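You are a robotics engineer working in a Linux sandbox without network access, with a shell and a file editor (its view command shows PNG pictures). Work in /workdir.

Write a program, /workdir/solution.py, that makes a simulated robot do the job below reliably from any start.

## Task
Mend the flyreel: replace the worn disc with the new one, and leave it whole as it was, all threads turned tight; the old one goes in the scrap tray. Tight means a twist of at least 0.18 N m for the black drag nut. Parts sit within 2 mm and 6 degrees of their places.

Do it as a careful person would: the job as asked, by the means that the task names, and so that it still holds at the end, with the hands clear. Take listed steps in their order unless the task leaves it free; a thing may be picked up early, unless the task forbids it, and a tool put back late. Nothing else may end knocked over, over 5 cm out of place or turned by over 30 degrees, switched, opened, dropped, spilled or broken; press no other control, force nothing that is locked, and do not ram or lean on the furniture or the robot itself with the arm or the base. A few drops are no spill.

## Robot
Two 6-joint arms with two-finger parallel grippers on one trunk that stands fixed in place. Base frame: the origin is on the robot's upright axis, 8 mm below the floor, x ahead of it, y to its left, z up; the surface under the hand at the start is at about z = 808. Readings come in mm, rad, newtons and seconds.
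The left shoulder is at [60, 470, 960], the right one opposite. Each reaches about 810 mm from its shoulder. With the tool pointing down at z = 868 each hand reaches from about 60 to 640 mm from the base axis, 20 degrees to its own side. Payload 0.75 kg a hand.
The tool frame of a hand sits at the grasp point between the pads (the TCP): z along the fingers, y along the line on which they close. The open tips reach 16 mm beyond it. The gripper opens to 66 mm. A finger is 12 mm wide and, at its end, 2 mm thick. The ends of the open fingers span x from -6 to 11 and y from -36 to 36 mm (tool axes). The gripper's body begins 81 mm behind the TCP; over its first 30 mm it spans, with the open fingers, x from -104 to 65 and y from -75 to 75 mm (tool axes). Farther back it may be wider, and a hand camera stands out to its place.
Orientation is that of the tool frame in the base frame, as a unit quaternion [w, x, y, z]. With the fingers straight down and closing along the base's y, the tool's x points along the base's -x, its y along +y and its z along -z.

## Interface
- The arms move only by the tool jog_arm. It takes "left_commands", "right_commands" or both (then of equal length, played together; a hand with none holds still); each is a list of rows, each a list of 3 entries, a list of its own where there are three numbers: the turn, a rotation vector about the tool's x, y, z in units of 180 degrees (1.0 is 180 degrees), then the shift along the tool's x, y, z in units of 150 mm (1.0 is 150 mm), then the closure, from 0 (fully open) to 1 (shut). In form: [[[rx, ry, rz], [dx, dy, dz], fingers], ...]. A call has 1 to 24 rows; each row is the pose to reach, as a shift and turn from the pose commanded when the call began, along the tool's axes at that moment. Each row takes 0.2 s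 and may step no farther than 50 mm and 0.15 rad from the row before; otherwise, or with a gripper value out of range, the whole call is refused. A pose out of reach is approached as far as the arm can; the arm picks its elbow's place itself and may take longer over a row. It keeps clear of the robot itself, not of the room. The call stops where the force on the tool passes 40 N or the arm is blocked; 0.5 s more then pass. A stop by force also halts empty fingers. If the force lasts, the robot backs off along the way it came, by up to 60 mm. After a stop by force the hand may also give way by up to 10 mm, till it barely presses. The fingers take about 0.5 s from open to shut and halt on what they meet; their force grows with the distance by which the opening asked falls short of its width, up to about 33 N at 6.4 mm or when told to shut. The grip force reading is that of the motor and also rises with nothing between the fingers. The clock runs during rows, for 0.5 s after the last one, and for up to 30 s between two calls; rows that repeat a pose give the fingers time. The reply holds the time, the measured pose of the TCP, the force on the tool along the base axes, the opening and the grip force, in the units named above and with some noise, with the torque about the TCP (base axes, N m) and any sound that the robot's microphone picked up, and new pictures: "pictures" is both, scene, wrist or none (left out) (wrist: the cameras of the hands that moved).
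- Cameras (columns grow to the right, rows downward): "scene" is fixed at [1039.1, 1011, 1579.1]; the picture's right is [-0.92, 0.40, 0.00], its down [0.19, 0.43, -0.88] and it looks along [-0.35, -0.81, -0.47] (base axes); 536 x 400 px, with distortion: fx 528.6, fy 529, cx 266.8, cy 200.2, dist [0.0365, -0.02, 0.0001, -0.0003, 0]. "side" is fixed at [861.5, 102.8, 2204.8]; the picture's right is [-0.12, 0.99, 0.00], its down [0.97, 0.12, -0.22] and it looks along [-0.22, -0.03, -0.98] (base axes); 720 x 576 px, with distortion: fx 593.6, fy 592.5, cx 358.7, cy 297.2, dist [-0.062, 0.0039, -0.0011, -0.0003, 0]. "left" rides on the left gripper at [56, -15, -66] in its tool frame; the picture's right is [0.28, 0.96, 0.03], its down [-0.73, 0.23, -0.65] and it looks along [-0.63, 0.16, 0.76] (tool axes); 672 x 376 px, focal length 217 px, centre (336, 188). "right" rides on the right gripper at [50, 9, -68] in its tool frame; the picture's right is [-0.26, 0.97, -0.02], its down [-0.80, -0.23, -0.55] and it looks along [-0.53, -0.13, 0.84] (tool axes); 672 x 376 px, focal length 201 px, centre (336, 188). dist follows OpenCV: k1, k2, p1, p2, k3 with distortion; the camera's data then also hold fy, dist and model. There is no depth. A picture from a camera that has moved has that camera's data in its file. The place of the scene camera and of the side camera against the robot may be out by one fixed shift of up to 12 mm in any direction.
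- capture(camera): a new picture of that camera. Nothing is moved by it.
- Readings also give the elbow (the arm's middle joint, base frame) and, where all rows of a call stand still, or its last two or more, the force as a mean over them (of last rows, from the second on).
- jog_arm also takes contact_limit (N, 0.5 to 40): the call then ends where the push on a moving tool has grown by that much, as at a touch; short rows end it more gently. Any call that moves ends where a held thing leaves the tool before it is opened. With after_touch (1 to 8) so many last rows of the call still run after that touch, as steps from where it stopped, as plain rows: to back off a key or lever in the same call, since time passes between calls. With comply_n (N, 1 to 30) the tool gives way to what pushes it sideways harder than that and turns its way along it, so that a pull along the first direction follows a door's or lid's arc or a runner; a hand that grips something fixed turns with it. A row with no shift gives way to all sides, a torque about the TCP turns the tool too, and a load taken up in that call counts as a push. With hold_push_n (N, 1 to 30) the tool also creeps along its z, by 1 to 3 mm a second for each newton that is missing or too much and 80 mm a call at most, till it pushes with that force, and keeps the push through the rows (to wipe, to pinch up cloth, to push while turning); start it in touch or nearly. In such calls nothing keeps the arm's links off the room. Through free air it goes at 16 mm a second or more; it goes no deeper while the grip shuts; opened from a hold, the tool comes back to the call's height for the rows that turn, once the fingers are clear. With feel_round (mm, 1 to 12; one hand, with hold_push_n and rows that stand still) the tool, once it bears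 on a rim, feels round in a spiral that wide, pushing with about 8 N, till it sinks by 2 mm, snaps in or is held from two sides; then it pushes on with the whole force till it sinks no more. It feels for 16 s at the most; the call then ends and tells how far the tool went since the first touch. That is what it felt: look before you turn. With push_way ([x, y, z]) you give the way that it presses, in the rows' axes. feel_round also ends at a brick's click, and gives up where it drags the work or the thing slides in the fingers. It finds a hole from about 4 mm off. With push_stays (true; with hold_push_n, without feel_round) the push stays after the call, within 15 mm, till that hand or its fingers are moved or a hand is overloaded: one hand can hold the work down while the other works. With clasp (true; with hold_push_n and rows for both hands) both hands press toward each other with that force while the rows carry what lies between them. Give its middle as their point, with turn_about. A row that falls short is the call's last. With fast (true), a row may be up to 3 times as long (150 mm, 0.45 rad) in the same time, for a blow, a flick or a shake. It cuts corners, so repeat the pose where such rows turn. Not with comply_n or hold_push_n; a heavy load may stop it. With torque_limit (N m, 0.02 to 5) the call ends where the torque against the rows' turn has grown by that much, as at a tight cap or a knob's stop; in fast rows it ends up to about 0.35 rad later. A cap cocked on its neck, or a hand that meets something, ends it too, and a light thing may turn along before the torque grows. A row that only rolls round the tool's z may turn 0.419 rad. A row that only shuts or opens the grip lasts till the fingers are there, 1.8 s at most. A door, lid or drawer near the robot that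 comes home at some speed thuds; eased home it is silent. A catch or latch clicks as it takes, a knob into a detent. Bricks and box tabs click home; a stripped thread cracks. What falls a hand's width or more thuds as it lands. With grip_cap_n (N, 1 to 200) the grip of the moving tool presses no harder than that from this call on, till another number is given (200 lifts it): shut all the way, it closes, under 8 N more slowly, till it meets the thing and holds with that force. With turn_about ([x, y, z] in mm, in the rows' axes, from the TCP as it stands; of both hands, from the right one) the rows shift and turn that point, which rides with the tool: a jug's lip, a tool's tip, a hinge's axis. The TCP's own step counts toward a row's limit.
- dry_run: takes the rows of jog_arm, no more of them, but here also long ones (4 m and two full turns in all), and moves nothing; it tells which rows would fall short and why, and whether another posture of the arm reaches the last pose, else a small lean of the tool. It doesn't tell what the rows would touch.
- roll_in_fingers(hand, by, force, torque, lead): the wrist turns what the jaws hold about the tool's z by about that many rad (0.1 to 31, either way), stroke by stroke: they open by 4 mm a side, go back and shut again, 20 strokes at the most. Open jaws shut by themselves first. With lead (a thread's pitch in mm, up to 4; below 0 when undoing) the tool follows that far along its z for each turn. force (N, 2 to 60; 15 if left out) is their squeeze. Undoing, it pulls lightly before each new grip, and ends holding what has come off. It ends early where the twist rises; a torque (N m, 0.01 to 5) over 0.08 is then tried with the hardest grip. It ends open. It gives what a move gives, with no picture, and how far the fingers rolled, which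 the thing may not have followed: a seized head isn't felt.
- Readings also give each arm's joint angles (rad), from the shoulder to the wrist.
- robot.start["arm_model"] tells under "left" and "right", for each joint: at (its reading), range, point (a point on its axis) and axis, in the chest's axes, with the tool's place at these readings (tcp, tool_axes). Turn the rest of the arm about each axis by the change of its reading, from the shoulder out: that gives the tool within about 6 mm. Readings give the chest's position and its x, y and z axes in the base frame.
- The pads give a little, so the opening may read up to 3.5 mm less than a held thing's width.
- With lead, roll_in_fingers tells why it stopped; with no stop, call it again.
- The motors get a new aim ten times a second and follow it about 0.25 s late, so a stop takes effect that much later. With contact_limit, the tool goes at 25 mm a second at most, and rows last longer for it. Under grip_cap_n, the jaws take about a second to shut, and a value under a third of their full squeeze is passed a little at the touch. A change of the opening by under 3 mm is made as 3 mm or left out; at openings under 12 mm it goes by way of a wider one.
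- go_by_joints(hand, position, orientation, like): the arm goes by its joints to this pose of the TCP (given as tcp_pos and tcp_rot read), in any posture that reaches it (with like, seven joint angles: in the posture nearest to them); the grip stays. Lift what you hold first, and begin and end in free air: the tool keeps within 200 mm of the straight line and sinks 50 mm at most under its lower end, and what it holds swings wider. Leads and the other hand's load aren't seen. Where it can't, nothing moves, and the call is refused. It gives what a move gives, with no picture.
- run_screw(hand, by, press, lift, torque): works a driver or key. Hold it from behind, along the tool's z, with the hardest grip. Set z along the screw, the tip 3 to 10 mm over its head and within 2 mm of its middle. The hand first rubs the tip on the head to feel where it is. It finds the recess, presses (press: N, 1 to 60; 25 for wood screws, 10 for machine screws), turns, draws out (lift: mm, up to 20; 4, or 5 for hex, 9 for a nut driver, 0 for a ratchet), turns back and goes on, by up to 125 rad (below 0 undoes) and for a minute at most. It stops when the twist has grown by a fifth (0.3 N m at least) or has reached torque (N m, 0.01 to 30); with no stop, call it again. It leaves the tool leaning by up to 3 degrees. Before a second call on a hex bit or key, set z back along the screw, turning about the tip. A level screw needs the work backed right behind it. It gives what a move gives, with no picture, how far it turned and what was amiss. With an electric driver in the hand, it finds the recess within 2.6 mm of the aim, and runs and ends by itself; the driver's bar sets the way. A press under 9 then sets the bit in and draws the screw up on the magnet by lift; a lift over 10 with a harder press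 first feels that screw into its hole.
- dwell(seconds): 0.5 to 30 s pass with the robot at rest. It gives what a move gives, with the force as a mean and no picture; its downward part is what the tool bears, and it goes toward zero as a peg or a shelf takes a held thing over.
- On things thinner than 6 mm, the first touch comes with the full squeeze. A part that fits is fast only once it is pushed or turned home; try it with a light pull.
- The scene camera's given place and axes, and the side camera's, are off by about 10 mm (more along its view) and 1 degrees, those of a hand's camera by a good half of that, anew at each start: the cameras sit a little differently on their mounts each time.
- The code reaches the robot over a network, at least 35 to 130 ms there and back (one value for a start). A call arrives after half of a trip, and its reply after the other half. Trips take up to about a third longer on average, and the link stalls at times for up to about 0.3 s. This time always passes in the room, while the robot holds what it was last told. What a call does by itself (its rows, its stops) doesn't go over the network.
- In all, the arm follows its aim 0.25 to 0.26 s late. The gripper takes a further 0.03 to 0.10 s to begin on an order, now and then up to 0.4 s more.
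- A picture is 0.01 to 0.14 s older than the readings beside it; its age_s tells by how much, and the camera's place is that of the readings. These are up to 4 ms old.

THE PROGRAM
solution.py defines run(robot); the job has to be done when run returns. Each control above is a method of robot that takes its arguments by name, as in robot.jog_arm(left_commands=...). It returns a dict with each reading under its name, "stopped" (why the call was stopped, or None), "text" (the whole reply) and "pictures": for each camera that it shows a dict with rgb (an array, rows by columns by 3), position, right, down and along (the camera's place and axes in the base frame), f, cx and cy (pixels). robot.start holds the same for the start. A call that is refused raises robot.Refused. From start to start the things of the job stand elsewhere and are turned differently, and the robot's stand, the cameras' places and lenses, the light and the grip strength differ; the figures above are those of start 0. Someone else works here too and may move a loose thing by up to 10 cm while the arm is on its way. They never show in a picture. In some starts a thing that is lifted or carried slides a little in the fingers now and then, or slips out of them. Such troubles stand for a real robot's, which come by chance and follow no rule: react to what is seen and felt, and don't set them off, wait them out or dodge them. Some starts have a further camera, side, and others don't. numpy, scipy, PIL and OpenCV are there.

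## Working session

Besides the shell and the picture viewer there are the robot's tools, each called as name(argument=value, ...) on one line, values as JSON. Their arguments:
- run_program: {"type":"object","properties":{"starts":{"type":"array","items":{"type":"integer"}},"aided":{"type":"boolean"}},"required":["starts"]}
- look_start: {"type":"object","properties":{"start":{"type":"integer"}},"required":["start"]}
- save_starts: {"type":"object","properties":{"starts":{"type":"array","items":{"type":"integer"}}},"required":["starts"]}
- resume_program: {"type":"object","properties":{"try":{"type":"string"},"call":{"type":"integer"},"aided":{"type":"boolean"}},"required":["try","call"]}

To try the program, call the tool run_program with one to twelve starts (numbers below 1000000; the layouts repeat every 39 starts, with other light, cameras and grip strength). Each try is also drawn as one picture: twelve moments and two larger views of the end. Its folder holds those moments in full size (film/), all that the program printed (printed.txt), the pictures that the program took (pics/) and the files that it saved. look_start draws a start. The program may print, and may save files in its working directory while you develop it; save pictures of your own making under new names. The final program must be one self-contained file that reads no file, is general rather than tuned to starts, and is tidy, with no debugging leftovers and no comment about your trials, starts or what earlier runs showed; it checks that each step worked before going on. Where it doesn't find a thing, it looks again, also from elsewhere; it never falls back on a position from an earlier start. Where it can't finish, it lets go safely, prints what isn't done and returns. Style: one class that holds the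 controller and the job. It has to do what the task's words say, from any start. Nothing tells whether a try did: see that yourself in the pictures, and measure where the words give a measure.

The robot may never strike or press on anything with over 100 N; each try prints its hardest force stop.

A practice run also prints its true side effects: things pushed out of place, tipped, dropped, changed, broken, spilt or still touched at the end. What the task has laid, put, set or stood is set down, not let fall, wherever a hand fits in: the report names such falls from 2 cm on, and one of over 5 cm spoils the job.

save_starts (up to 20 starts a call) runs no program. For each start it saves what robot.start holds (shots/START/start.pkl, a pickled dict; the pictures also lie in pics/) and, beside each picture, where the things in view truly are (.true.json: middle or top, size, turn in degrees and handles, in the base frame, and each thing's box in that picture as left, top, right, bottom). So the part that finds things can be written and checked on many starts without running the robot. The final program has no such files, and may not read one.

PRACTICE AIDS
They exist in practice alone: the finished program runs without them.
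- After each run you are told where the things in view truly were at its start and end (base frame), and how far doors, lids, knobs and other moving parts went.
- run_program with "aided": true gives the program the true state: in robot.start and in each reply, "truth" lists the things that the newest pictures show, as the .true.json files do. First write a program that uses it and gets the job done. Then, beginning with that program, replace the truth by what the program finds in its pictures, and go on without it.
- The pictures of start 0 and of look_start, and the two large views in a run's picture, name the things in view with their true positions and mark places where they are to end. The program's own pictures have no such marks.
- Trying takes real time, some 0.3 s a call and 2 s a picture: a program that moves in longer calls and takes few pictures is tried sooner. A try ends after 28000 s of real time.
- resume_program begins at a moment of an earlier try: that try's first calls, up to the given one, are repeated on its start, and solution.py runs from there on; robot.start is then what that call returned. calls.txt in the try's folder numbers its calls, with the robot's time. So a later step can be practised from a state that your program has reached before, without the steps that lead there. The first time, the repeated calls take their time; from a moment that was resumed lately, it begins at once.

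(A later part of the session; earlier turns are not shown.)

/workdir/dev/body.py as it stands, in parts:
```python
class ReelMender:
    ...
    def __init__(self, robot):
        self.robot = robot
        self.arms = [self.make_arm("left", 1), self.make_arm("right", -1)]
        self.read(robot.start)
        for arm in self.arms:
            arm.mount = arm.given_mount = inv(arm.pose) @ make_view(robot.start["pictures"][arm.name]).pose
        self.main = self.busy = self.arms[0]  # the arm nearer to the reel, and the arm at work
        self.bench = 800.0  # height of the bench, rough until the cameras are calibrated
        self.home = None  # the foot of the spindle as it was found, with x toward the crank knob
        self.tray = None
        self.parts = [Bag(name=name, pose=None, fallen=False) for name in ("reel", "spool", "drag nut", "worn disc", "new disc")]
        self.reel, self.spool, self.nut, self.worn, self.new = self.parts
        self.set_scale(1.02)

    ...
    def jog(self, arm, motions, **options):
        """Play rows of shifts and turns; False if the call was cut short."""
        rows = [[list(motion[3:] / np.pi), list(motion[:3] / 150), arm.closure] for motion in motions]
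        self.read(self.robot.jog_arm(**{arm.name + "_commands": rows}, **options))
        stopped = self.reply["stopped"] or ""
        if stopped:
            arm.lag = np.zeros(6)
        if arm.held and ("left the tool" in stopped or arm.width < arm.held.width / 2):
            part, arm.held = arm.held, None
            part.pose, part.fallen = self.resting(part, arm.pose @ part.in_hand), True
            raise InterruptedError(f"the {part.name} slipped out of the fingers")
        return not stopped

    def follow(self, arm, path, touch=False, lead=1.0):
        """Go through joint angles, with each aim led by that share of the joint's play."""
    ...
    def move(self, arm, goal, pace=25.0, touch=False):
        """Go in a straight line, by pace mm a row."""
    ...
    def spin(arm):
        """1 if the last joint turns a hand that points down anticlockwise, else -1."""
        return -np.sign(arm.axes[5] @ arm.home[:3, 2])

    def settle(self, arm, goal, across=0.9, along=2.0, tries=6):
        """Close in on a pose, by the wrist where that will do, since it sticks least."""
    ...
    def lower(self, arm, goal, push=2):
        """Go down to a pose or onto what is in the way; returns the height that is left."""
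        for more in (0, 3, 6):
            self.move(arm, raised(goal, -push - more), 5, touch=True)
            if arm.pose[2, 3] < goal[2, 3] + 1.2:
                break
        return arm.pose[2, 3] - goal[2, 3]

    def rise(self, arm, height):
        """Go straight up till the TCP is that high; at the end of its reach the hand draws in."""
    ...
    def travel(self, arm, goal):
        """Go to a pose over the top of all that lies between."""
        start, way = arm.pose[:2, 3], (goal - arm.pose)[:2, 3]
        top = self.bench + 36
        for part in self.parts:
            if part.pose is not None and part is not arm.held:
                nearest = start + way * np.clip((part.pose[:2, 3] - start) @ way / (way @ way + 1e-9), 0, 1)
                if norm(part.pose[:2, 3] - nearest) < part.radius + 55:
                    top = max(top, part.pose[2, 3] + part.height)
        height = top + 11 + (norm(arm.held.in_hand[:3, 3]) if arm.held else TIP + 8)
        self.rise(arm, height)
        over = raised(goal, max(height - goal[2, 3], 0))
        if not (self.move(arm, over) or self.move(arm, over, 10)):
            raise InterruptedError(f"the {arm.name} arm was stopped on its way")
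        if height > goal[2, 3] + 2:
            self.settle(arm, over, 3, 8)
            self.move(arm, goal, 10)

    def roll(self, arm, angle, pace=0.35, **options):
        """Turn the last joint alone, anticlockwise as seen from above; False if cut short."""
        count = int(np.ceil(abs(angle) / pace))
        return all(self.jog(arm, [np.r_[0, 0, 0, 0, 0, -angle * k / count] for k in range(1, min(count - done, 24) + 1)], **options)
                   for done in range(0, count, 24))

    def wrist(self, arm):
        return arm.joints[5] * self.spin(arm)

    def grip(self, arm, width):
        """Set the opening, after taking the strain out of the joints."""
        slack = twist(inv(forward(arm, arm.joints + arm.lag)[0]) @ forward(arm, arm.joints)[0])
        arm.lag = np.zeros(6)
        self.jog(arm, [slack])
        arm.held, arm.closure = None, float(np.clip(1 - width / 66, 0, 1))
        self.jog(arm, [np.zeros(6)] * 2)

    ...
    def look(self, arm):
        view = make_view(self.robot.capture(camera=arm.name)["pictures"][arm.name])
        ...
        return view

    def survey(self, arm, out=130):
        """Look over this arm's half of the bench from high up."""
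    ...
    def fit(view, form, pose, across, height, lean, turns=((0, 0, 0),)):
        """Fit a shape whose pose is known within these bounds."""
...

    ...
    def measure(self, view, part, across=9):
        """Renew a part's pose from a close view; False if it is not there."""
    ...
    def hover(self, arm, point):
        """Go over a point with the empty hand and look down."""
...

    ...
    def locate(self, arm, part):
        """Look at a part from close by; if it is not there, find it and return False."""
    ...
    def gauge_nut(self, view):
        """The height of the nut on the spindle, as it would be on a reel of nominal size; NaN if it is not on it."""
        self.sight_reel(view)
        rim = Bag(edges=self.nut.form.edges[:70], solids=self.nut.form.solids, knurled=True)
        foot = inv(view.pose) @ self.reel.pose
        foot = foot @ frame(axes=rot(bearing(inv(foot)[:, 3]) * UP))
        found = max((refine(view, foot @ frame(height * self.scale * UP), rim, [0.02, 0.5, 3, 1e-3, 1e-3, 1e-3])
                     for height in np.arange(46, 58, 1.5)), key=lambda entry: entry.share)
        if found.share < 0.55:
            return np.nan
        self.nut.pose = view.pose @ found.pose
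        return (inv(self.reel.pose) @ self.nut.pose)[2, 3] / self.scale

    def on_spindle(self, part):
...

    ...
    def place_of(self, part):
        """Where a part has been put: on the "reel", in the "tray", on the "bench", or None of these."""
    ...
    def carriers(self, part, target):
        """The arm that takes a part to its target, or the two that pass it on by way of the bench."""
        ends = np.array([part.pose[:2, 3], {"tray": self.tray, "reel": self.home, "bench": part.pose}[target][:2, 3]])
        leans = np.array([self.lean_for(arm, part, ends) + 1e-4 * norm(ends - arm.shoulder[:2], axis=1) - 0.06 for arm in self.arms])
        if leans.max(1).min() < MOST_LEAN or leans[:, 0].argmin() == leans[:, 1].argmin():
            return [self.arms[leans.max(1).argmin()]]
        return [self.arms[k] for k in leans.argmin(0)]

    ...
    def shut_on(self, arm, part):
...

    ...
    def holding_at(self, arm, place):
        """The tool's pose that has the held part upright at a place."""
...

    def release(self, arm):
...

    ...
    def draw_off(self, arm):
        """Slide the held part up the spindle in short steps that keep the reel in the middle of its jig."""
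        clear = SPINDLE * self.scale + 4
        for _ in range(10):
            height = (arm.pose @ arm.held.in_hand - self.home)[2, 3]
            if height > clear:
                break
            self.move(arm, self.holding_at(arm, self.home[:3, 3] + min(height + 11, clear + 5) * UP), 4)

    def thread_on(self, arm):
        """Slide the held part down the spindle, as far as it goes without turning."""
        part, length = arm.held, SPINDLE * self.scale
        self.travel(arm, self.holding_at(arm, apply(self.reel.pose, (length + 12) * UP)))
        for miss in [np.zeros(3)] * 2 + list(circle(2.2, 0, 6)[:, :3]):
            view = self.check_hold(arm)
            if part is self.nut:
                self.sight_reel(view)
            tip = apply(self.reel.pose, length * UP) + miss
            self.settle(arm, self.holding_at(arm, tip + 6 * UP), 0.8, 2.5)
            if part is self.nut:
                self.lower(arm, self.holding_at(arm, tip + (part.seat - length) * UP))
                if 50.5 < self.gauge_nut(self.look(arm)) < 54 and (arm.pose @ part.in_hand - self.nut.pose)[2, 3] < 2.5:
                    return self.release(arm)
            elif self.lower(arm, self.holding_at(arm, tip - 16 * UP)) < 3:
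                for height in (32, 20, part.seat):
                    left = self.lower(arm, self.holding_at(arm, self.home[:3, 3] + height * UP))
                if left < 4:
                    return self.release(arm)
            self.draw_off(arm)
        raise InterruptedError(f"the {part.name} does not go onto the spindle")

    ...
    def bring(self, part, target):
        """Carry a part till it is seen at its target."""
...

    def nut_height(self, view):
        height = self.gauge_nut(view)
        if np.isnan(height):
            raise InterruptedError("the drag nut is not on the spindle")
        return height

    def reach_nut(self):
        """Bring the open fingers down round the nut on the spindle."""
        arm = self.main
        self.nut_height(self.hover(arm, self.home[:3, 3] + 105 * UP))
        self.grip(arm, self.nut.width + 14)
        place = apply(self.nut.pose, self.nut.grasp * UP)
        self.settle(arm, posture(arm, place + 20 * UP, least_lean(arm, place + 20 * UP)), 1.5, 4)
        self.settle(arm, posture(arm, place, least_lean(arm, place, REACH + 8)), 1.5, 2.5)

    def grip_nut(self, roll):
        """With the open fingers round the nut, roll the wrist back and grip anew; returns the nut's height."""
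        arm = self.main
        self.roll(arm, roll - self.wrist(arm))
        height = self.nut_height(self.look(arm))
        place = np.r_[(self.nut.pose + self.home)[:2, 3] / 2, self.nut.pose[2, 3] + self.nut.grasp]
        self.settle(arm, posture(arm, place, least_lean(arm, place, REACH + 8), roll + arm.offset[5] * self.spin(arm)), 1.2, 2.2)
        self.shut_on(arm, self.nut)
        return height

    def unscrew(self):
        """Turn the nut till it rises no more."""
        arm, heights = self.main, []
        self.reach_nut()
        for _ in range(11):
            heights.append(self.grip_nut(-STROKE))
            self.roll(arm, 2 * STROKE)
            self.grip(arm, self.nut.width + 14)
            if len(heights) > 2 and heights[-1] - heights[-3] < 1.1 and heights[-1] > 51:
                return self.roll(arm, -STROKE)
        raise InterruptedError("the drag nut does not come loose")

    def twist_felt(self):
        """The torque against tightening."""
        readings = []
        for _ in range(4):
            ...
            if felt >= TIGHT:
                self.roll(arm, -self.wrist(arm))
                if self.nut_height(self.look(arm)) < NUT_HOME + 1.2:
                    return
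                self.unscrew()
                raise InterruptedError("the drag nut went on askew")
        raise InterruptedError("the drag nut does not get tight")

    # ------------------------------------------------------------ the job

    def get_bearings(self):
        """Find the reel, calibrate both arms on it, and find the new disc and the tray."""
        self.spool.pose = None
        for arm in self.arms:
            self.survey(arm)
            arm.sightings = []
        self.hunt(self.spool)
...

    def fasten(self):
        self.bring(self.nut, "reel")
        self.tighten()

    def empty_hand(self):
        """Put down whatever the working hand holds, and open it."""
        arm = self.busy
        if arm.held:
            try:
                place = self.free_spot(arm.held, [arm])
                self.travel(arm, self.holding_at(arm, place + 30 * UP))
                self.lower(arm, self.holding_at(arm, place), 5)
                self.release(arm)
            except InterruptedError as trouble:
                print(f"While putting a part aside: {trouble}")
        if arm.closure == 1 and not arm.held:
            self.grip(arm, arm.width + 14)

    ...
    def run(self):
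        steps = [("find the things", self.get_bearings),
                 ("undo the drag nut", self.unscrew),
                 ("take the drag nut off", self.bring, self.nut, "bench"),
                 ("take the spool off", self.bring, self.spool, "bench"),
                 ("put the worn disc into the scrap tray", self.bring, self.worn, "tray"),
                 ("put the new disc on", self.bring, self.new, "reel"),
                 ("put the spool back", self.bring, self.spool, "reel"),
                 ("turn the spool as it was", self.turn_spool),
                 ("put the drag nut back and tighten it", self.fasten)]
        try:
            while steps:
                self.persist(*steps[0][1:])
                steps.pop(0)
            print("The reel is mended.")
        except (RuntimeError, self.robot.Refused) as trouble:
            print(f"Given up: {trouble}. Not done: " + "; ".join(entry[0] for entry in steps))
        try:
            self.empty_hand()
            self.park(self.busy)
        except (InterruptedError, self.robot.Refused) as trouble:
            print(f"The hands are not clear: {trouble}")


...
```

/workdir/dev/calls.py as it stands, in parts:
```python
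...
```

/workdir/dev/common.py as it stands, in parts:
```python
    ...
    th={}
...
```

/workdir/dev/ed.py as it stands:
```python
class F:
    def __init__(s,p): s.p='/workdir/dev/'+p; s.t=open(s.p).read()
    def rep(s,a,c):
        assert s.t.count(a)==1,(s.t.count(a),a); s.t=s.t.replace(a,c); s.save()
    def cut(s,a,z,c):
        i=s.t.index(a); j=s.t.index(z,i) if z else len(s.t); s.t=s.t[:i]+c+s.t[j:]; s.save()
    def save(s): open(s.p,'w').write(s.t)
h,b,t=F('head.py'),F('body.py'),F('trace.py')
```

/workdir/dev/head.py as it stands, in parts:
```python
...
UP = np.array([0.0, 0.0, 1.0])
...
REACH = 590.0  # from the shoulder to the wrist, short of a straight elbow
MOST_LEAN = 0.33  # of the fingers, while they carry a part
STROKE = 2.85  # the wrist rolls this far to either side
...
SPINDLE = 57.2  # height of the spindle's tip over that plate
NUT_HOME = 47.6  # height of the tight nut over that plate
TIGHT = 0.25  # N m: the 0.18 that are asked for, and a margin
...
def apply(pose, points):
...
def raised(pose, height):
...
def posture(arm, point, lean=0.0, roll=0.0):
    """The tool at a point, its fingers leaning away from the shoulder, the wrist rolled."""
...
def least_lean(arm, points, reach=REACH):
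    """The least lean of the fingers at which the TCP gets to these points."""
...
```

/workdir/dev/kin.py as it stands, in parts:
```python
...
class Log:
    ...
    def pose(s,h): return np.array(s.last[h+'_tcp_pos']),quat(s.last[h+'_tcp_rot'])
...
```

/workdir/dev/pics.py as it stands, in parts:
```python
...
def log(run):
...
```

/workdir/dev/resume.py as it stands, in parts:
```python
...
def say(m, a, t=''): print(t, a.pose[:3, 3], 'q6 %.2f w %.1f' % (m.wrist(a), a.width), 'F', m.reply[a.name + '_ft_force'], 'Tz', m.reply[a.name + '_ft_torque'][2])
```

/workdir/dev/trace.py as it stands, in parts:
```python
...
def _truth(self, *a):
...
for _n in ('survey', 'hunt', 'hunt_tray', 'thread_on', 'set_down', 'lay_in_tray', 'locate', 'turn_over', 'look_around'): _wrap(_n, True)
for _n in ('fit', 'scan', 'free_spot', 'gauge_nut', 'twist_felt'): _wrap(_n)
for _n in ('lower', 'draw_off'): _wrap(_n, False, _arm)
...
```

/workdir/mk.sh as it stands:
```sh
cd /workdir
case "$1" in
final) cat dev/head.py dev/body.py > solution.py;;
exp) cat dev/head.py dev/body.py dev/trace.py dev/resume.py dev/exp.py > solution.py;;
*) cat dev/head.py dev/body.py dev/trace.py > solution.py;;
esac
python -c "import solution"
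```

```bash
cd /workdir/dev && python - <<'E'
from ed import *
b.rep("for height in np.arange(46, 58, 1.5))","for height in np.arange(47, 58, 2))")
b.rep('''            raise InterruptedError(f"the {part.name} slipped out of the fingers")
''','''            raise InterruptedError(f"the {part.name} slipped out of the fingers")
        if "left the tool" in stopped:
            raise InterruptedError("the fingers slid off")
''')
b.rep('''        self.tray = None
''','''        self.tray = None
        self.friction = 0.0  # of the main arm's last joint, N m
''')
b.cut("    def nut_height(self","    # ------------------------------------------------------------ the job",'''    def nut_height(self, view):
        height = self.gauge_nut(view)
        if np.isnan(height):
            self.locate(self.main, self.nut)
            raise InterruptedError("the drag nut was not seen on the spindle")
        return height

    def nudge(self, angle):
        """Roll the wrist a little; returns the torque against that."""
        self.roll(self.main, angle)
        readings = [self.reply] + [self.robot.dwell(seconds=0.5) for _ in range(2)]
        return -np.sign(angle) * np.mean([reply[self.main.name + "_ft_torque"][2] for reply in readings]) - self.friction

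    def is_caught(self):
        """Whether the gripped nut sits on the start of its thread, where it won't turn back."""
        caught = any(self.nudge(0.06) > 0.1 for _ in range(4))
        self.roll(self.main, -0.07)
        return caught

    def reach_nut(self):
        """Bring the open fingers down round the nut on the spindle."""
        arm = self.main
        self.nut_height(self.hover(arm, self.home[:3, 3] + 105 * UP))
        self.friction += np.mean([self.nudge(angle) for angle in (0.15, -0.15)])
        self.grip(arm, self.nut.width + 14)
        place = apply(self.nut.pose, self.nut.grasp * UP)
        self.settle(arm, posture(arm, place + 20 * UP, least_lean(arm, place + 20 * UP)), 1.5, 4)
        self.settle(arm, posture(arm, place + 2 * UP, least_lean(arm, place, REACH + 8)), 2, 4)

    def grip_nut(self, roll):
        """With the open fingers round the nut, roll back, grip anew and bear down; returns the nut's height."""
        arm = self.main
        self.roll(arm, roll - self.wrist(arm))
        height = self.nut_height(self.look(arm))
        place = np.r_[(self.nut.pose + self.home)[:2, 3] / 2, self.nut.pose[2, 3] + self.nut.grasp]
        goal = posture(arm, place, least_lean(arm, place, REACH + 8), roll + arm.offset[5] * self.spin(arm))
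        self.settle(arm, goal, 1.3, 2.2)
        self.shut_on(arm, self.nut)
        self.move(arm, raised(goal, arm.pose[2, 3] - place[2] - 4), touch=True)
        return height

    def unscrew(self):
        """Turn the nut, stroke by stroke, till it rises no more."""
        arm, heights = self.main, []
        self.reach_nut()
        for _ in range(14):
            heights.append(self.grip_nut(-STROKE))
            free = heights[-1] > 51 and self.is_caught()
            if not free and (heights[-1] > NUT_HOME + 1.2 or any(self.nudge(0.15) < 0.08 for _ in range(3))):
                self.roll(arm, STROKE - self.wrist(arm), torque_limit=0.15)
            self.grip(arm, self.nut.width + 14)
            if free or len(heights) > 2 and heights[-1] > 51 and heights[-1] - heights[-3] < 1.1:
                return self.roll(arm, -self.wrist(arm))
        raise InterruptedError("the drag nut does not come loose")

    def pull_tight(self, pace):
        """Turn the gripped nut on by one stroke at most; returns the torque that it took."""
        arm, felt = self.main, 0
        while felt < 0.07:
            if self.wrist(arm) < 0.2 - STROKE or self.roll(arm, -STROKE - self.wrist(arm), pace, torque_limit=0.1):
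                return 0
            felt = self.nudge(-0.04)
        for _ in range(5):
            angle = np.clip(1.4 * (TIGHT - felt), 0.05, 0.2)
            if felt > TIGHT or self.wrist(arm) - angle < -STROKE - 0.08:
                break
            felt = self.nudge(-angle)
        return felt

    def tighten(self):
        """Run the nut down and pull it tight."""
        arm, enough = self.main, TIGHT
        self.reach_nut()
        for _ in range(14):
            felt = self.pull_tight(0.35 if self.grip_nut(STROKE) > NUT_HOME + 2 else 0.12)
            self.grip(arm, self.nut.width + 14)
            if felt > enough:
                self.roll(arm, -self.wrist(arm))
                if self.nut_height(self.look(arm)) < NUT_HOME + 1.2:
                    return
                self.take_nut_off()
                raise InterruptedError("the drag nut went on askew")
            if felt > 0.1:
                enough = max(enough - 0.02, TIGHT - 0.04)
        raise InterruptedError("the drag nut does not get tight")

''')
b.rep('''    def fasten(self):''','''    def take_nut_off(self):
        if self.on_spindle(self.nut):
            self.unscrew()
        self.bring(self.nut, "bench")

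    def fasten(self):''')
b.rep('''                 ("undo the drag nut", self.unscrew),
                 ("take the drag nut off", self.bring, self.nut, "bench"),
''','''                 ("take the drag nut off", self.take_nut_off),
''')
b.rep('''                self.lower(arm, self.holding_at(arm, tip + (part.seat - length) * UP))
                if 50.5 < self.gauge_nut(self.look(arm)) < 54 and (arm.pose @ part.in_hand - self.nut.pose)[2, 3] < 2.5:
                    return self.release(arm)
''','''                left = self.lower(arm, self.holding_at(arm, tip + (part.seat - length) * UP), 4)
                if self.gauge_nut(self.look(arm)) < 54.5 and (self.is_caught() or miss.any() and left < 1.5):
                    return self.release(arm)
''')
b.rep('''        clear = SPINDLE * self.scale + 4
        for _ in range(10):
            height = (arm.pose @ arm.held.in_hand - self.home)[2, 3]
            if height > clear:
                break
            self.move(arm, self.holding_at(arm, self.home[:3, 3] + min(height + 11, clear + 5) * UP), 4)
''','''        part, clear = arm.held, SPINDLE * self.scale + 1
        for _ in range(10):
            height = (arm.pose @ part.in_hand - self.home)[2, 3]
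            if height > clear:
                break
            self.move(arm, self.holding_at(arm, self.home[:3, 3] + min(height + 11, clear + 3) * UP), 4)
        if part is self.nut and not (self.measure(self.look(arm), self.spool) and self.place_of(self.spool)):
            self.lower(arm, self.holding_at(arm, self.home[:3, 3] + (part.seat - 2) * UP))
            self.release(arm)
            raise InterruptedError("the reel came up with the drag nut")
''')
b.rep("        if arm.closure == 1 and not arm.held:","        if arm.closure == 1 and arm.width > 5 and not arm.held:")
b.rep('''        ends = np.array([part.pose[:2, 3], {"tray"''','''        ends = np.array([part.pose[:2, 3], {"tray"''')
b.rep('''        if leans.max(1).min() < MOST_LEAN or''','''        if part is self.nut and (target == "reel" or self.on_spindle(part)):
            leans[int(self.main is self.arms[0]), 1] = 9
        if leans.max(1).min() < MOST_LEAN or''')
t.rep("'twist_felt'","'nudge', 'is_caught', 'pull_tight'")
E
cd ..; sh mk.sh; cat > show.sh <<'E'
grep -v "fit()\|survey(\|locate(\|gauge_nut(.) -> [0-9]\|-> None $\|^.[0-9]* [0-9]*s.  *grasp" /workdir/runs/$1/out.txt | sed 's/ F \[.*//' | cut -c1-170
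E
```

```text
(no output)
```

run_program(starts=[0], aided=true)

```text
start 0: the program ran to its end; ended at 992 s after 834 calls; force stops 0; side effects: none; picture: runs/027_start0/film.png
truly, at the start (base frame, mm): new disc middle [408.0, -153.0, 817.0], turned -52.0 degrees; gold fly spool middle [427.0, 38.0, 846.0], turned -2.0 degrees; black drag nut middle [427.0, 38.0, 872.0], turned -47.0 degrees; scrap tray top [395.0, 160.0, 812.0], turned -93.0 degrees; scrap tray middle [395.0, 160.0, 820.0], turned -93.0 degrees; fly reel frame middle [434.0, 38.0, 843.0], turned 178.0 degrees; pliers middle [576.0, 136.0, 816.0], turned -95.0 degrees; sponge middle [611.0, -90.0, 825.0]; reel clicker button middle [693.0, -19.0, 1028.0], slid to -0.0 (shut 0.0, open 12.0); marker pen middle [552.0, -389.0, 818.0], turned -88.0 degrees; driver battery middle [679.0, -337.0, 839.0], turned -97.0 degrees
truly, at the end (base frame, mm): gold fly spool middle [423.0, 38.0, 846.0], turned 85.0 degrees; black drag nut middle [423.0, 38.0, 871.0], turned -45.0 degrees; worn disc middle [392.0, 159.0, 821.0], turned -173.0 degrees; scrap tray top [395.0, 160.0, 812.0], turned -93.0 degrees; scrap tray middle [395.0, 160.0, 820.0], turned -93.0 degrees; power switch middle [590.0, -508.0, 899.0], turned to -0.0 degrees (shut 0.0, open 48.0); marker pen middle [552.0, -389.0, 818.0], turned -88.0 degrees; take-up switch middle [587.0, -568.0, 899.0], turned to -0.0 degrees (shut 0.0, open 48.0); cross screwdriver middle [257.0, -611.0, 683.0], turned -89.0 degrees
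truly, parts that move: reel clicker button slides from 0 (shut) to 12 (open) mm: -0 at the start, -0 to -0 on the way, -0 at the end; power switch turns from 0 (shut) to 48 (open) degrees: -0 at the start, -0 to -0 on the way, -0 at the end; take-up switch turns from 0 (shut) to 48 (open) degrees: -0 at the start, -0 to -0 on the way, -0 at the end; star reel clamp turns from 0 (shut) to 90 (open) degrees: 0 at the start, 0 to 0 on the way, 0 at the end; reel spool turns from 0 (shut) to 360 (open) degrees: 0 at the start, 0 to 0 on the way, 0 at the end; wing reel clamp turns from 0 (shut) to 90 (open) degrees: 0 at the start, 0 to 0 on the way, 0 at the end; drive motor slides from 0 (shut) to 30 (open) mm: 0 at the start, 0 to 0 on the way, 0 at the end; driver trigger slides from 0 (shut) to 7 (open) mm: -0 at the start, -0 to -0 on the way, -0 at the end
```

```bash
cd /workdir && sh show.sh 027_start0 | tail -n +9
```

```text
[48 80s] unscrew()
[53]  nudge(0.15) -> 0.02 
[56]  nudge(-0.15) -> 0.03 
[69]  grip_nut(-2.85) -> 48.69 at [430.5  36.4 886.8] w 25.2
[72]  nudge(0.15) -> 0.01 
[83]  grip_nut(-2.85) -> 49.41 at [429.6  36.6 886.5] w 25.2
[94]  grip_nut(-2.85) -> 50.54 at [430.6  35.8 888.9] w 25.2
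[103]  grip_nut(-2.85) -> 51.34 at [431.2  35.9 888.9] w 25.2
[106]   nudge(0.06) -> 0.00 
[109]   nudge(0.06) -> 0.03 
[112]   nudge(0.06) -> 0.02 
[115]   nudge(0.06) -> 0.00 
[116]  is_caught() -> False 
[124]  grip_nut(-2.85) -> 52.20 at [431.   36.1 886.9] w 25.2
[127]   nudge(0.06) -> 0.02 
[130]   nudge(0.06) -> 0.02 
[133]   nudge(0.06) -> 0.02 
[136]   nudge(0.06) -> 0.01 
[137]  is_caught() -> False 
[147]  grip_nut(-2.85) -> 52.53 at [430.9  35.7 891.2] w 25.2
[150]   nudge(0.06) -> 0.01 
[153]   nudge(0.06) -> -0.01 
[156]   nudge(0.06) -> 0.00 
[159]   nudge(0.06) -> 0.00 
[160]  is_caught() -> False 
[171]  grip_nut(-2.85) -> 52.24 at [430.2  36.  888.2] w 25.2
[174]   nudge(0.06) -> -0.01 
[177]   nudge(0.06) -> 0.00 
[180]   nudge(0.06) -> 0.01 
[183]   nudge(0.06) -> -0.02 
[184]  is_caught() -> False 
      TRUE new 408,-153,817 y-52 t0; spool 427,38,846 y1 t0; nut 427,38,876 y78 t0; frame 434,38,843 y179 t0; tray 395,160,820 y-93 t0
[188] unscrew() -> True 
[189 255s] carry(drag nut, bench)
[198]  free_spot(drag nut, ..) -> [322.   38.  808.6] 
[211]  grasp(left, drag nut, 0.00) -> None w 25.2 in hand [ 0.1  0.1 18.5]
[213]  draw_off(left) -> None at [429.   36.9 894.6] w 25.2
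[213 279s]  set_down(left, [322.   38.  808.6])
[217]   check_hold(left) -> . [ 0.3  0.3 18.4] [-0.1 -0.1]
[219]   lower(left, [321.9  37.7 827. ], 5) -> -0.14 at [321.8  36.1 826.9] w 25.2
      TRUE new 408,-153,817 y-52 t0; spool 427,38,846 y1 t0; nut 319,38,817 y68 t0; frame 434,38,843 y179 t0; tray 395,160,820 y-93 t0
[227 293s] carry(spool, bench)
[233]  free_spot(spool, ..) -> [318.  -60.  808.6] 
[246]  grasp(left, spool, 0.12) -> None w 29.2 in hand [ 4.3  0.5 44.8]
[251]  draw_off(left) -> None at [427.5  38.3 919.5] w 29.2
[251 318s]  set_down(left, [318.  -60.  808.6])
[255]   check_hold(left) -> . [ 4.2  0.4 44.6] [-7.   0.1]
[258]   lower(left, [317.  -59.  853.4], 5) -> 1.02 at [316.7 -61.4 854.4] w 29.2
      TRUE new 408,-153,817 y-52 t0; spool 314,-62,832 y-14 t0; nut 319,38,817 y68 t0; worn 426,39,826 y179 t0; frame 433,39,843 y178 t0; tray 395,160,820 y-93 t0
[266 333s] carry(worn disc, tray)
[281]  grasp(left, worn disc, 0.00) -> None w 19.6 in hand [ 0.8 -0.1 20.3]
[287]  draw_off(left) -> None at [431.6  36.6 898. ] w 19.6
[287 354s]  lay_in_tray(left)
[290]   check_hold(left) -> . [ 1.2 -0.1 20.5] [ 0.3 -0.3]
   tray share 0.95 seen 0.28 [396.  160.  808.6] tilt 0.0
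[290 357s]   set_down(left, [396.  160.  812.6])
[293]    check_hold(left) -> . [ 1.1  0.3 20.2] [ 0.7 -0.5]
[295]    lower(left, [396.9 159.  832.8], 5) -> 0.87 at [397.  157.5 833.7] w 19.6
      TRUE new 408,-153,817 y-52 t0; spool 314,-62,832 y-14 t0; nut 319,38,817 y68 t0; worn 392,159,821 y-173 t0; tray 395,160,820 y-93 t0; frame 433,39,843 y177 t0
[303 369s] carry(new disc, reel)
[314]  grasp(right, new disc, 0.27) !!! InterruptedError('the new disc is no longer under the hand')
      TRUE new 378,-245,817 y-50 t0; spool 314,-62,832 y-14 t0; nut 319,38,817 y68 t0; worn 392,159,821 y-173 t0; frame 433,39,843 y177 t0; tray 395,160,820 y-93 t0
Trouble: the new disc is no longer under the hand
[315 386s] empty_hand()
      TRUE new 378,-245,817 y-50 t0; spool 314,-62,832 y-14 t0; nut 319,38,817 y68 t0; worn 392,159,821 y-173 t0; frame 433,39,843 y177 t0; tray 395,160,820 y-93 t0
[316 386s] carry(new disc, reel)
[324 396s]   look_around(right, [ 407.9 -155.9  817.5])
[331]   scan(.., new disc, 808.61) -> [ 380.3 -240.   819.6] 
      TRUE new 378,-245,817 y-50 t0; spool 314,-62,832 y-14 t0; nut 319,38,817 y68 t0; worn 392,159,821 y-173 t0; frame 433,39,843 y177 t0; tray 395,160,820 y-93 t0
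[332 404s] carry(new disc, reel)
[347]  grasp(right, new disc, 0.27) -> None w 19.6 in hand [ 2.6 -0.3 21.5]
[347 421s]  thread_on(right)
[350]   check_hold(right) -> . [ 2.9  0.1 21.5] [-15.    0.4]
[354]   lower(right, [427.5  35.2 877.4]) -> -3.37 at [426.4  35.3 874.1] w 19.6
[357]   lower(right, [428.4  34.6 868.1]) -> -8.23 at [427.   33.2 859.9] w 19.6
[360]   lower(right, [428.4  34.6 856.1]) -> -6.35 at [427.7  34.6 849.7] w 19.6
[363]   lower(right, [428.4  34.6 840.1]) -> 1.32 at [430.2  37.1 841.4] w 19.6
      TRUE new 429,41,826 y-30 t0; spool 314,-62,832 y-14 t0; nut 319,38,817 y68 t0; worn 392,159,821 y-173 t0; frame 436,40,843 y176 t0; tray 395,160,820 y-93 t0
[372 449s] carry(spool, reel)
[388]  grasp(left, spool, 0.13) -> None w 29.2 in hand [ 4.1  0.2 46.5]
[388 471s]  thread_on(left)
[392]   check_hold(left) -> . [ 3.9  0.3 46.6] [-7.7 -0.1]
[398]   lower(left, [430.1  41.1 903.2]) -> 1.11 at [430.6  38.9 904.3] w 29.2
[399]   lower(left, [428.1  38.7 893.3]) -> 0.43 at [430.5  38.5 893.7] w 29.2
[400]   lower(left, [428.1  38.7 881.3]) -> -1.90 at [430.   37.1 879.4] w 29.2
[401]   lower(left, [428.1  38.7 870.3]) -> -0.18 at [430.2  36.5 870.1] w 29.2
      TRUE new 429,36,826 y-27 t0; spool 429,36,846 y1 t0; nut 319,38,817 y68 t0; worn 392,159,821 y-173 t0; frame 436,36,843 y179 t0; tray 395,160,820 y-93 t0
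[409 493s] turn_spool()
      TRUE new 429,36,826 y-27 t0; spool 429,36,846 y1 t0; nut 319,38,817 y68 t0; worn 392,159,821 y-173 t0; frame 436,36,843 y179 t0; tray 395,160,820 y-93 t0
[412 494s] carry(drag nut, reel)
[431]  grasp(left, drag nut, 0.00) -> None w 25.2 in hand [ 1.7  0.3 23.3]
[431 510s]  thread_on(left)
[434]   check_hold(left) -> . [ 0.9 -0.1 23.5] [ 0.4 -0.1]
[441]   lower(left, [432.8  34.3 890.4], 4) -> 0.07 at [433.   33.8 890.5] w 25.2
[445]    nudge(0.06) -> 0.12 
[446]   is_caught() -> True 
      TRUE new 428,36,826 y-26 t0; spool 428,36,846 y2 t0; nut 428,36,876 y77 t0; worn 392,159,821 y-173 t0; frame 435,36,843 y-180 t0; tray 395,160,820 y-93 t0
[454 531s] tighten()
[459]  nudge(0.15) -> -0.00 
[462]  nudge(-0.15) -> -0.02 
[473]  grip_nut(2.85) -> 52.40 at [430.8  35.7 889. ] w 25.2
[474]  pull_tight(0.35) -> 0 
[482]  grip_nut(2.85) -> 51.74 at [429.7  37.5 888.5] w 25.6
[483]  pull_tight(0.35) -> 0 
[491]  grip_nut(2.85) -> 50.86 at [430.3  36.7 887.6] w 25.2
[492]  pull_tight(0.35) -> 0 
[502]  grip_nut(2.85) -> 49.98 at [431.3  36.2 885.8] w 25.2
[503]  pull_tight(0.35) -> 0 
[510]  grip_nut(2.85) -> 49.36 at [431.7  36.7 885.3] w 25.2
[512]  pull_tight(0.12) -> 0 
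[519]  grip_nut(2.85) -> 48.42 at [431.6  36.6 885.3] w 25.6
[521]  pull_tight(0.12) -> 0 
[528]  grip_nut(2.85) -> 47.66 at [430.5  36.7 884.7] w 25.2
[529] ## jog_arm stopped in row 3 (left hand): the torque grew by the amount asked; the commanded pose is now the measured one []
[532]   nudge(-0.04) -> 0.01 
[533] ## jog_arm stopped in row 3 (left hand): the torque grew by the amount asked; the commanded pose is now the measured one []
[536]   nudge(-0.04) -> -0.01 
[537] ## jog_arm stopped in row 3 (left hand): the torque grew by the amount asked; the commanded pose is now the measured one []
[540]   nudge(-0.04) -> 0.00 
[541] ## jog_arm stopped in row 3 (left hand): the torque grew by the amount asked; the commanded pose is now the measured one []
[544]   nudge(-0.04) -> -0.01 
[545] ## jog_arm stopped in row 3 (left hand): the torque grew by the amount asked; the commanded pose is now the measured one []
[548]   nudge(-0.04) -> -0.00 
[549] ## jog_arm stopped in row 3 (left hand): the torque grew by the amount asked; the commanded pose is now the measured one []
[552]   nudge(-0.04) -> 0.03 
[553] ## jog_arm stopped in row 3 (left hand): the torque grew by the amount asked; the commanded pose is now the measured one []
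[556]   nudge(-0.04) -> 0.01 
[557] ## jog_arm stopped in row 3 (left hand): the torque grew by the amount asked; the commanded pose is now the measured one []
[560]   nudge(-0.04) -> -0.02 
[561] ## jog_arm stopped in row 3 (left hand): the torque grew by the amount asked; the commanded pose is now the measured one []
[564]   nudge(-0.04) -> -0.03 
[565] ## jog_arm stopped in row 3 (left hand): the torque grew by the amount asked; the commanded pose is now the measured one []
[568]   nudge(-0.04) -> 0.03 
[569] ## jog_arm stopped in row 3 (left hand): the held thing left the tool; the commanded pose is now the measured one []
[569]  pull_tight(0.12) !!! InterruptedError('the fingers slid off')
      TRUE new 430,40,826 y-29 t0; spool 430,40,846 y-2 t0; nut 429,40,871 y-118 t0; worn 392,159,821 y-173 t0; frame 436,39,843 y177 t0; tray 395,160,820 y-93 t0
Trouble: the fingers slid off
[570 691s] empty_hand()
      TRUE new 430,40,826 y-29 t0; spool 430,40,846 y-2 t0; nut 429,40,871 y-118 t0; worn 392,159,821 y-173 t0; frame 436,39,843 y177 t0; tray 395,160,820 y-93 t0
[577 700s] tighten()
[582]  nudge(0.15) -> -0.02 
[585]  nudge(-0.15) -> 0.02 
[602]  grip_nut(2.85) -> 47.72 at [430.7  37.9 883.2] w 25.2
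[603] ## jog_arm stopped in row 3 (left hand): the torque grew by the amount asked; the commanded pose is now the measured one []
[606]   nudge(-0.04) -> -0.03 
[607] ## jog_arm stopped in row 3 (left hand): the torque grew by the amount asked; the commanded pose is now the measured one []
[610]   nudge(-0.04) -> -0.00 
[611] ## jog_arm stopped in row 3 (left hand): the torque grew by the amount asked; the commanded pose is now the measured one []
[614]   nudge(-0.04) -> -0.02 
[615] ## jog_arm stopped in row 3 (left hand): the torque grew by the amount asked; the commanded pose is now the measured one []
[618]   nudge(-0.04) -> 0.03 
[619] ## jog_arm stopped in row 3 (left hand): the torque grew by the amount asked; the commanded pose is now the measured one []
[622]   nudge(-0.04) -> 0.03 
[623] ## jog_arm stopped in row 3 (left hand): the torque grew by the amount asked; the commanded pose is now the measured one []
[626]   nudge(-0.04) -> 0.01 
[627] ## jog_arm stopped in row 3 (left hand): the torque grew by the amount asked; the commanded pose is now the measured one []
[630]   nudge(-0.04) -> 0.03 
[631] ## jog_arm stopped in row 3 (left hand): the torque grew by the amount asked; the commanded pose is now the measured one []
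[634]   nudge(-0.04) -> 0.01 
[635] ## jog_arm stopped in row 3 (left hand): the torque grew by the amount asked; the commanded pose is now the measured one []
[638]   nudge(-0.04) -> 0.04 
[639] ## jog_arm stopped in row 3 (left hand): the torque grew by the amount asked; the commanded pose is now the measured one []
[642]   nudge(-0.04) -> -0.02 
[643] ## jog_arm stopped in row 3 (left hand): the torque grew by the amount asked; the commanded pose is now the measured one []
[646]   nudge(-0.04) -> -0.03 
[647] ## jog_arm stopped in row 3 (left hand): the torque grew by the amount asked; the commanded pose is now the measured one []
[650]   nudge(-0.04) -> 0.01 
[651] ## jog_arm stopped in row 3 (left hand): the torque grew by the amount asked; the commanded pose is now the measured one []
[654]   nudge(-0.04) -> 0.00 
[655] ## jog_arm stopped in row 3 (left hand): the torque grew by the amount asked; the commanded pose is now the measured one []
[658]   nudge(-0.04) -> -0.02 
[659] ## jog_arm stopped in row 3 (left hand): the torque grew by the amount asked; the commanded pose is now the measured one []
[662]   nudge(-0.04) -> -0.02 
[663] ## jog_arm stopped in row 3 (left hand): the torque grew by the amount asked; the commanded pose is now the measured one []
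[666]   nudge(-0.04) -> -0.09 
[667] ## jog_arm stopped in row 3 (left hand): the torque grew by the amount asked; the commanded pose is now the measured one []
[670]   nudge(-0.04) -> 0.01 
[671] ## jog_arm stopped in row 23 (left hand): the torque grew by the amount asked; the commanded pose is now the measured one []
[674]   nudge(-0.04) -> 0.01 
[675]  pull_tight(0.12) -> 0 
[679]   gauge_nut(.) !!! InterruptedError('the reel is not where it was')
      TRUE new 416,53,853 y-24 t34; spool 405,55,869 y9 t34; nut 391,57,889 y-120 t34; worn 392,159,821 y-173 t0; frame 413,55,870 y-172 t34; tray 395,160,820 y-93 t0
Trouble: the reel is not where it was
[680 814s] empty_hand()
      TRUE new 416,53,853 y-24 t34; spool 405,55,869 y9 t34; nut 391,57,889 y-120 t34; worn 392,159,821 y-173 t0; frame 413,55,870 y-172 t34; tray 395,160,820 y-93 t0
[688 826s] tighten()
[693]  nudge(0.15) -> 0.03 
[696]  nudge(-0.15) -> 0.02 
[707]  grip_nut(2.85) -> 48.60 at [430.8  39.  889.2] w 25.6
[708] ## jog_arm stopped in row 3 (left hand): the torque grew by the amount asked; the commanded pose is now the measured one []
[711]   nudge(-0.04) -> 0.01 
[712] ## jog_arm stopped in row 3 (left hand): the torque grew by the amount asked; the commanded pose is now the measured one []
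[715]   nudge(-0.04) -> 0.04 
[716] ## jog_arm stopped in row 4 (left hand): the torque grew by the amount asked; the commanded pose is now the measured one []
[719]   nudge(-0.04) -> 0.00 
[720] ## jog_arm stopped in row 3 (left hand): the torque grew by the amount asked; the commanded pose is now the measured one []
[723]   nudge(-0.04) -> 0.01 
[724] ## jog_arm stopped in row 3 (left hand): the torque grew by the amount asked; the commanded pose is now the measured one []
[727]   nudge(-0.04) -> -0.04 
[729]  pull_tight(0.12) -> 0 
[739]  grip_nut(2.85) -> 47.63 at [432.8  40.5 888.4] w 24.8
[740] ## jog_arm stopped in row 3 (left hand): the torque grew by the amount asked; the commanded pose is now the measured one []
[743]   nudge(-0.04) -> 0.06 
[744] ## jog_arm stopped in row 3 (left hand): the torque grew by the amount asked; the commanded pose is now the measured one []
[747]   nudge(-0.04) -> 0.07 
[748] ## jog_arm stopped in row 3 (left hand): the torque grew by the amount asked; the commanded pose is now the measured one []
[751]   nudge(-0.04) -> -0.01 
[752] ## jog_arm stopped in row 3 (left hand): the torque grew by the amount asked; the commanded pose is now the measured one []
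[755]   nudge(-0.04) -> -0.02 
[756] ## jog_arm stopped in row 1 (left hand): the held thing left the tool; the commanded pose is now the measured one []
[756]  pull_tight(0.12) !!! InterruptedError('the fingers slid off')
      TRUE new 428,55,829 y-46 t4; spool 428,54,849 y-18 t4; nut 427,52,874 y-148 t4; worn 392,159,821 y-173 t0; frame 434,52,846 y161 t4; tray 395,160,820 y-93 t0
Trouble: the fingers slid off
[757 904s] empty_hand()
      TRUE new 428,55,829 y-46 t4; spool 428,54,849 y-18 t4; nut 427,52,874 y-148 t4; worn 392,159,821 y-173 t0; frame 434,52,846 y161 t4; tray 395,160,820 y-93 t0
[764 914s] tighten()
[769]  nudge(0.15) -> -0.02 
[772]  nudge(-0.15) -> -0.03 
[785]  grip_nut(2.85) -> 47.48 at [431.   43.8 886.7] w 25.2
[786] ## jog_arm stopped in row 3 (left hand): the torque grew by the amount asked; the commanded pose is now the measured one []
[789]   nudge(-0.04) -> 0.02 
[790] ## jog_arm stopped in row 6 (left hand): the torque grew by the amount asked; the commanded pose is now the measured one []
[793]   nudge(-0.04) -> 0.01 
[794] ## jog_arm stopped in row 4 (left hand): the torque grew by the amount asked; the commanded pose is now the measured one []
[797]   nudge(-0.04) -> -0.03 
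[798] ## jog_arm stopped in row 24 (left hand): the torque grew by the amount asked; the commanded pose is now the measured one []
[801]   nudge(-0.04) -> -0.00 
[802] ## jog_arm stopped in row 6 (left hand): the torque grew by the amount asked; the commanded pose is now the measured one []
[805]   nudge(-0.04) -> 0.14 
[808]   nudge(-0.15) -> 0.21 
[811]   nudge(-0.06) -> 0.12 
[814]   nudge(-0.18) -> 0.18 
[815] ## jog_arm stopped in row 1 (left hand): the held thing left the tool; the commanded pose is now the measured one []
[815]   nudge(-0.10) !!! InterruptedError('the fingers slid off')
      TRUE new 421,41,833 y58 t8; spool 419,43,853 y86 t8; nut 417,44,877 y-44 t8; worn 392,159,821 y-173 t0; frame 420,49,849 y-95 t8; tray 395,160,820 y-93 t0
Trouble: the fingers slid off
[816 974s] empty_hand()
      TRUE new 421,41,833 y58 t8; spool 419,43,853 y86 t8; nut 417,44,877 y-44 t8; worn 392,159,821 y-173 t0; frame 420,49,849 y-95 t8; tray 395,160,820 y-93 t0
[824 985s] carry(drag nut, reel)
[826] carry(drag nut, reel) !!! InterruptedError('the reel is not where it was')
      TRUE new 423,38,826 y57 t0; spool 423,38,846 y85 t0; nut 423,38,871 y-45 t0; worn 392,159,821 y-173 t0; frame 424,45,843 y-96 t0; tray 395,160,820 y-93 t0
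Trouble: the reel is not where it was
[827 986s] empty_hand()
      TRUE new 423,38,826 y57 t0; spool 423,38,846 y85 t0; nut 423,38,871 y-45 t0; worn 392,159,821 y-173 t0; frame 424,45,843 y-96 t0; tray 395,160,820 y-93 t0
[828 986s] carry(drag nut, reel)
[830] carry(drag nut, reel) !!! InterruptedError('the reel is not where it was')
      TRUE new 423,38,826 y57 t0; spool 423,38,846 y85 t0; nut 423,38,871 y-45 t0; worn 392,159,821 y-173 t0; frame 424,45,843 y-96 t0; tray 395,160,820 y-93 t0
Trouble: the reel is not where it was
[831 988s] empty_hand()
      TRUE new 423,38,826 y57 t0; spool 423,38,846 y85 t0; nut 423,38,871 y-45 t0; worn 392,159,821 y-173 t0; frame 424,45,843 y-96 t0; tray 395,160,820 y-93 t0
Given up: the same step went wrong again and again. Not done: put the drag nut back and tighten it
[832 988s] empty_hand()
      TRUE new 423,38,826 y57 t0; spool 423,38,846 y85 t0; nut 423,38,871 y-45 t0; worn 392,159,821 y-173 t0; frame 424,45,843 y-96 t0; tray 395,160,820 y-93 t0
real 1209.4333980083466 cpu 18.892231063
```

```bash
cd /workdir && python dev/calls.py 027 left 519 569 | grep -v dwell | sed 's/jog_arm//; s/lean.*q \[[^]]*,//; s/F \[.*\] Tz/Tz/; s/\[[-0-9. ]*\]//' | cut -c1-100 | head -24; python - <<'E'
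import sys;sys.path.insert(0,'/workdir/dev')
from pics import *
l=log('027');print([x for x in l[529][2]['text'].split('\n') if not x.startswith(('right','chest'))])
E
```

```text
519  1  1.00 [429.8, 40.9, 885.1]  2.847] Tz -0.03 w 25.6
520  24  1.00 [429.4, 40.9, 884.5]  0.009] Tz 0.04 w 25.2
521  24  1.00 [429.3, 40.5, 884.0]  -2.831] Tz 0.1 w 25.2
522  1  1.00 [429.3, 40.5, 884.1]  -2.836] Tz 0.09 w 25.2
523  2  0.39 [429.7, 40.4, 884.1]  -2.845] Tz 0.02 w 39.2
524  17  0.39 [428.7, 39.9, 884.0]  2.84] Tz -0.03 w 39.2
526  1  0.39 [428.7, 39.9, 884.0]  2.84] Tz 0.0 w 39.2
527  2  1.00 [428.9, 40.0, 883.9]  2.845] Tz -0.03 w 25.2
528  1  1.00 [428.6, 41.1, 884.5]  2.852] Tz 0.0 w 25.2
529  24  1.00 [429.9, 41.7, 884.8]  2.632] Tz -0.04 w 25.2
530  1  1.00 [430.0, 42.1, 884.8]  2.604] Tz 0.06 w 25.2
533  24  1.00 [429.4, 40.8, 884.7]  2.552] Tz -0.2 w 25.2
534  1  1.00 [428.9, 41.3, 884.7]  2.536] Tz 0.01 w 25.2
537  24  1.00 [428.3, 41.8, 884.6]  2.41] Tz -0.2 w 25.2
538  1  1.00 [428.0, 42.2, 884.5]  2.395] Tz 0.02 w 25.2
541  24  1.00 [428.3, 42.6, 884.6]  2.314] Tz -0.08 w 25.2
542  1  1.00 [428.2, 42.8, 884.6]  2.292] Tz -0.01 w 25.2
545  24  1.00 [427.8, 41.6, 884.5]  2.227] Tz -0.18 w 25.2
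546  1  1.00 [427.5, 41.9, 884.5]  2.213] Tz -0.01 w 25.2
549  24  1.00 [427.4, 41.8, 884.4]  2.142] Tz -0.07 w 25.2
550  1  1.00 [427.4, 42.1, 884.1]  2.122] Tz 0.04 w 25.2
553  24  1.00 [427.7, 41.4, 884.1]  2.061] Tz -0.17 w 25.2
554  1  1.00 [427.9, 42.4, 883.9]  2.046] Tz 0.01 w 25.2
557  24  1.00 [426.1, 40.3, 884.1]  1.991] Tz -0.15 w 24.8
['time: 650.1', 'left_tcp_pos: [429.9, 41.7, 884.8]', 'left_tcp_rot: [-0.007, 0.774, -0.633, -0.009]', 'left_ft_force: [6.6, -8.8, 0.9]', 'left_ft_torque: [0.04, 0.22, -0.04]', 'left_width: 25.2', 'left_grasp_force: 33.5', 'left_joint angles: [0.862, 0.888, 0.0, 0.744, -0.009, 1.529, 2.632]', 'left_elbow: [235.8, 264.8, 1103.0]', "left joints allow a turn about the tool's z of: [5.585, -0.349]", 'stopped in row 3 (left hand): the torque grew by the amount asked; the commanded pose is now the measured one']
```

```bash
cd /workdir/dev && python - <<'E'
from ed import *
b.cut("    def nudge(self","    def is_caught",'''    def nudge(self, angle):
        """Roll the wrist a little; returns the torque against that, read more often where there is some."""
        def torque(reply):
            return -np.sign(angle) * reply[self.main.name + "_ft_torque"][2] - self.friction

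        self.roll(self.main, angle)
        if torque(self.reply) < 0.06:
            return torque(self.reply)
        return np.mean([torque(self.robot.dwell(seconds=0.5)) for _ in range(4)])

''')
b.rep("for angle in (0.15, -0.15)])","for angle in (0.15, -0.15) * 3])")
b.rep('''        arm = self.main
        self.roll(arm, roll - self.wrist(arm))
''','''        arm = self.main
        if norm((arm.pose - self.nut.pose)[:2, 3]) > 5:
            self.reach_nut()
        self.roll(arm, roll - self.wrist(arm))
''')
b.rep('''                return self.roll(arm, -self.wrist(arm))
        raise InterruptedError("the drag nut does not come loose")''','''                return
        raise InterruptedError("the drag nut does not come loose")''')
b.cut("    def pull_tight(self","    # ------------------------------------------------------------ the job",'''    def pull_tight(self):
        """Turn the gripped nut on in steps too short for the fingers to roll off; returns the torque reached."""
        angle, felt = 0.1, [0]
        while felt[-1] < TIGHT and np.sum(np.array(felt) > 0.13) < 6 and self.wrist(self.main) - angle > -STROKE:
            felt.append(self.nudge(-angle))
            angle = min(1.5 * angle, np.clip(1.3 * (TIGHT - felt[-1]), 0.06, 0.3))
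        return max(felt)

    def tighten(self):
        """Run the nut down till a turn is left, and pull it tight."""
        arm, enough = self.main, TIGHT
        self.reach_nut()
        for _ in range(14):
            loose = 2 * np.pi * (self.grip_nut(STROKE) - NUT_HOME - 1) / PITCH
            if loose > 0:
                self.roll(arm, -min(loose, 2 * STROKE), torque_limit=0.15)
            felt = self.pull_tight()
            self.grip(arm, self.nut.width + 14)
            if felt > enough:
                if self.nut_height(self.hover(arm, self.home[:3, 3] + 105 * UP)) < NUT_HOME + 1.2:
                    return print(f"The drag nut is tight: {felt:.2f} N m.")
                self.take_nut_off()
                raise InterruptedError("the drag nut went on askew")
            if felt > 0.13:
                enough = max(enough - 0.02, TIGHT - 0.04)
        raise InterruptedError("the drag nut does not get tight")

''')
h.rep("TIGHT = ","PITCH = 1.0  # of the nut's thread\nTIGHT = ")
b.rep('''        self.rise(arm, height)
''','''        self.rise(arm, height)
        if abs(self.wrist(arm)) > 1:
            self.roll(arm, -self.wrist(arm))
''')
E
cd ..; cat > dev/exp.py <<'E'
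RUN, CALL = '027_start0', 514
def experiment(m, a):
    m.nut.pose = raised(m.home, 48.4)
    m.tighten()
    m.reach_nut(); m.grip_nut(1.0); _truth(m)
    for k in range(8):
        f = m.nudge(-0.03); say(m, a); _truth(m)
        if f > 0.29: break
    m.grip(a, 40); m.grip_nut(-1.0); _truth(m)
    for k in range(7):
        f = m.nudge(0.15 if k else 0.05); say(m, a); _truth(m)
E
sh mk.sh exp; python dev/calls.py 027 left 512 515 | cut -c1-60
```

```text
512 jog_arm 24 [0. 0. 0.] 1.00 [429.5, 41.3, 884.4] lean [-0
513 jog_arm 1 [  2.7  -1.2 -13.7] 1.00 [429.6, 41.3, 884.3] 
514 jog_arm 2 [0. 0. 0.] 0.39 [430.0, 41.0, 883.4] lean [-0.
515 jog_arm 17 [0. 0. 0.] 0.39 [428.9, 41.5, 885.3] lean [-0
```

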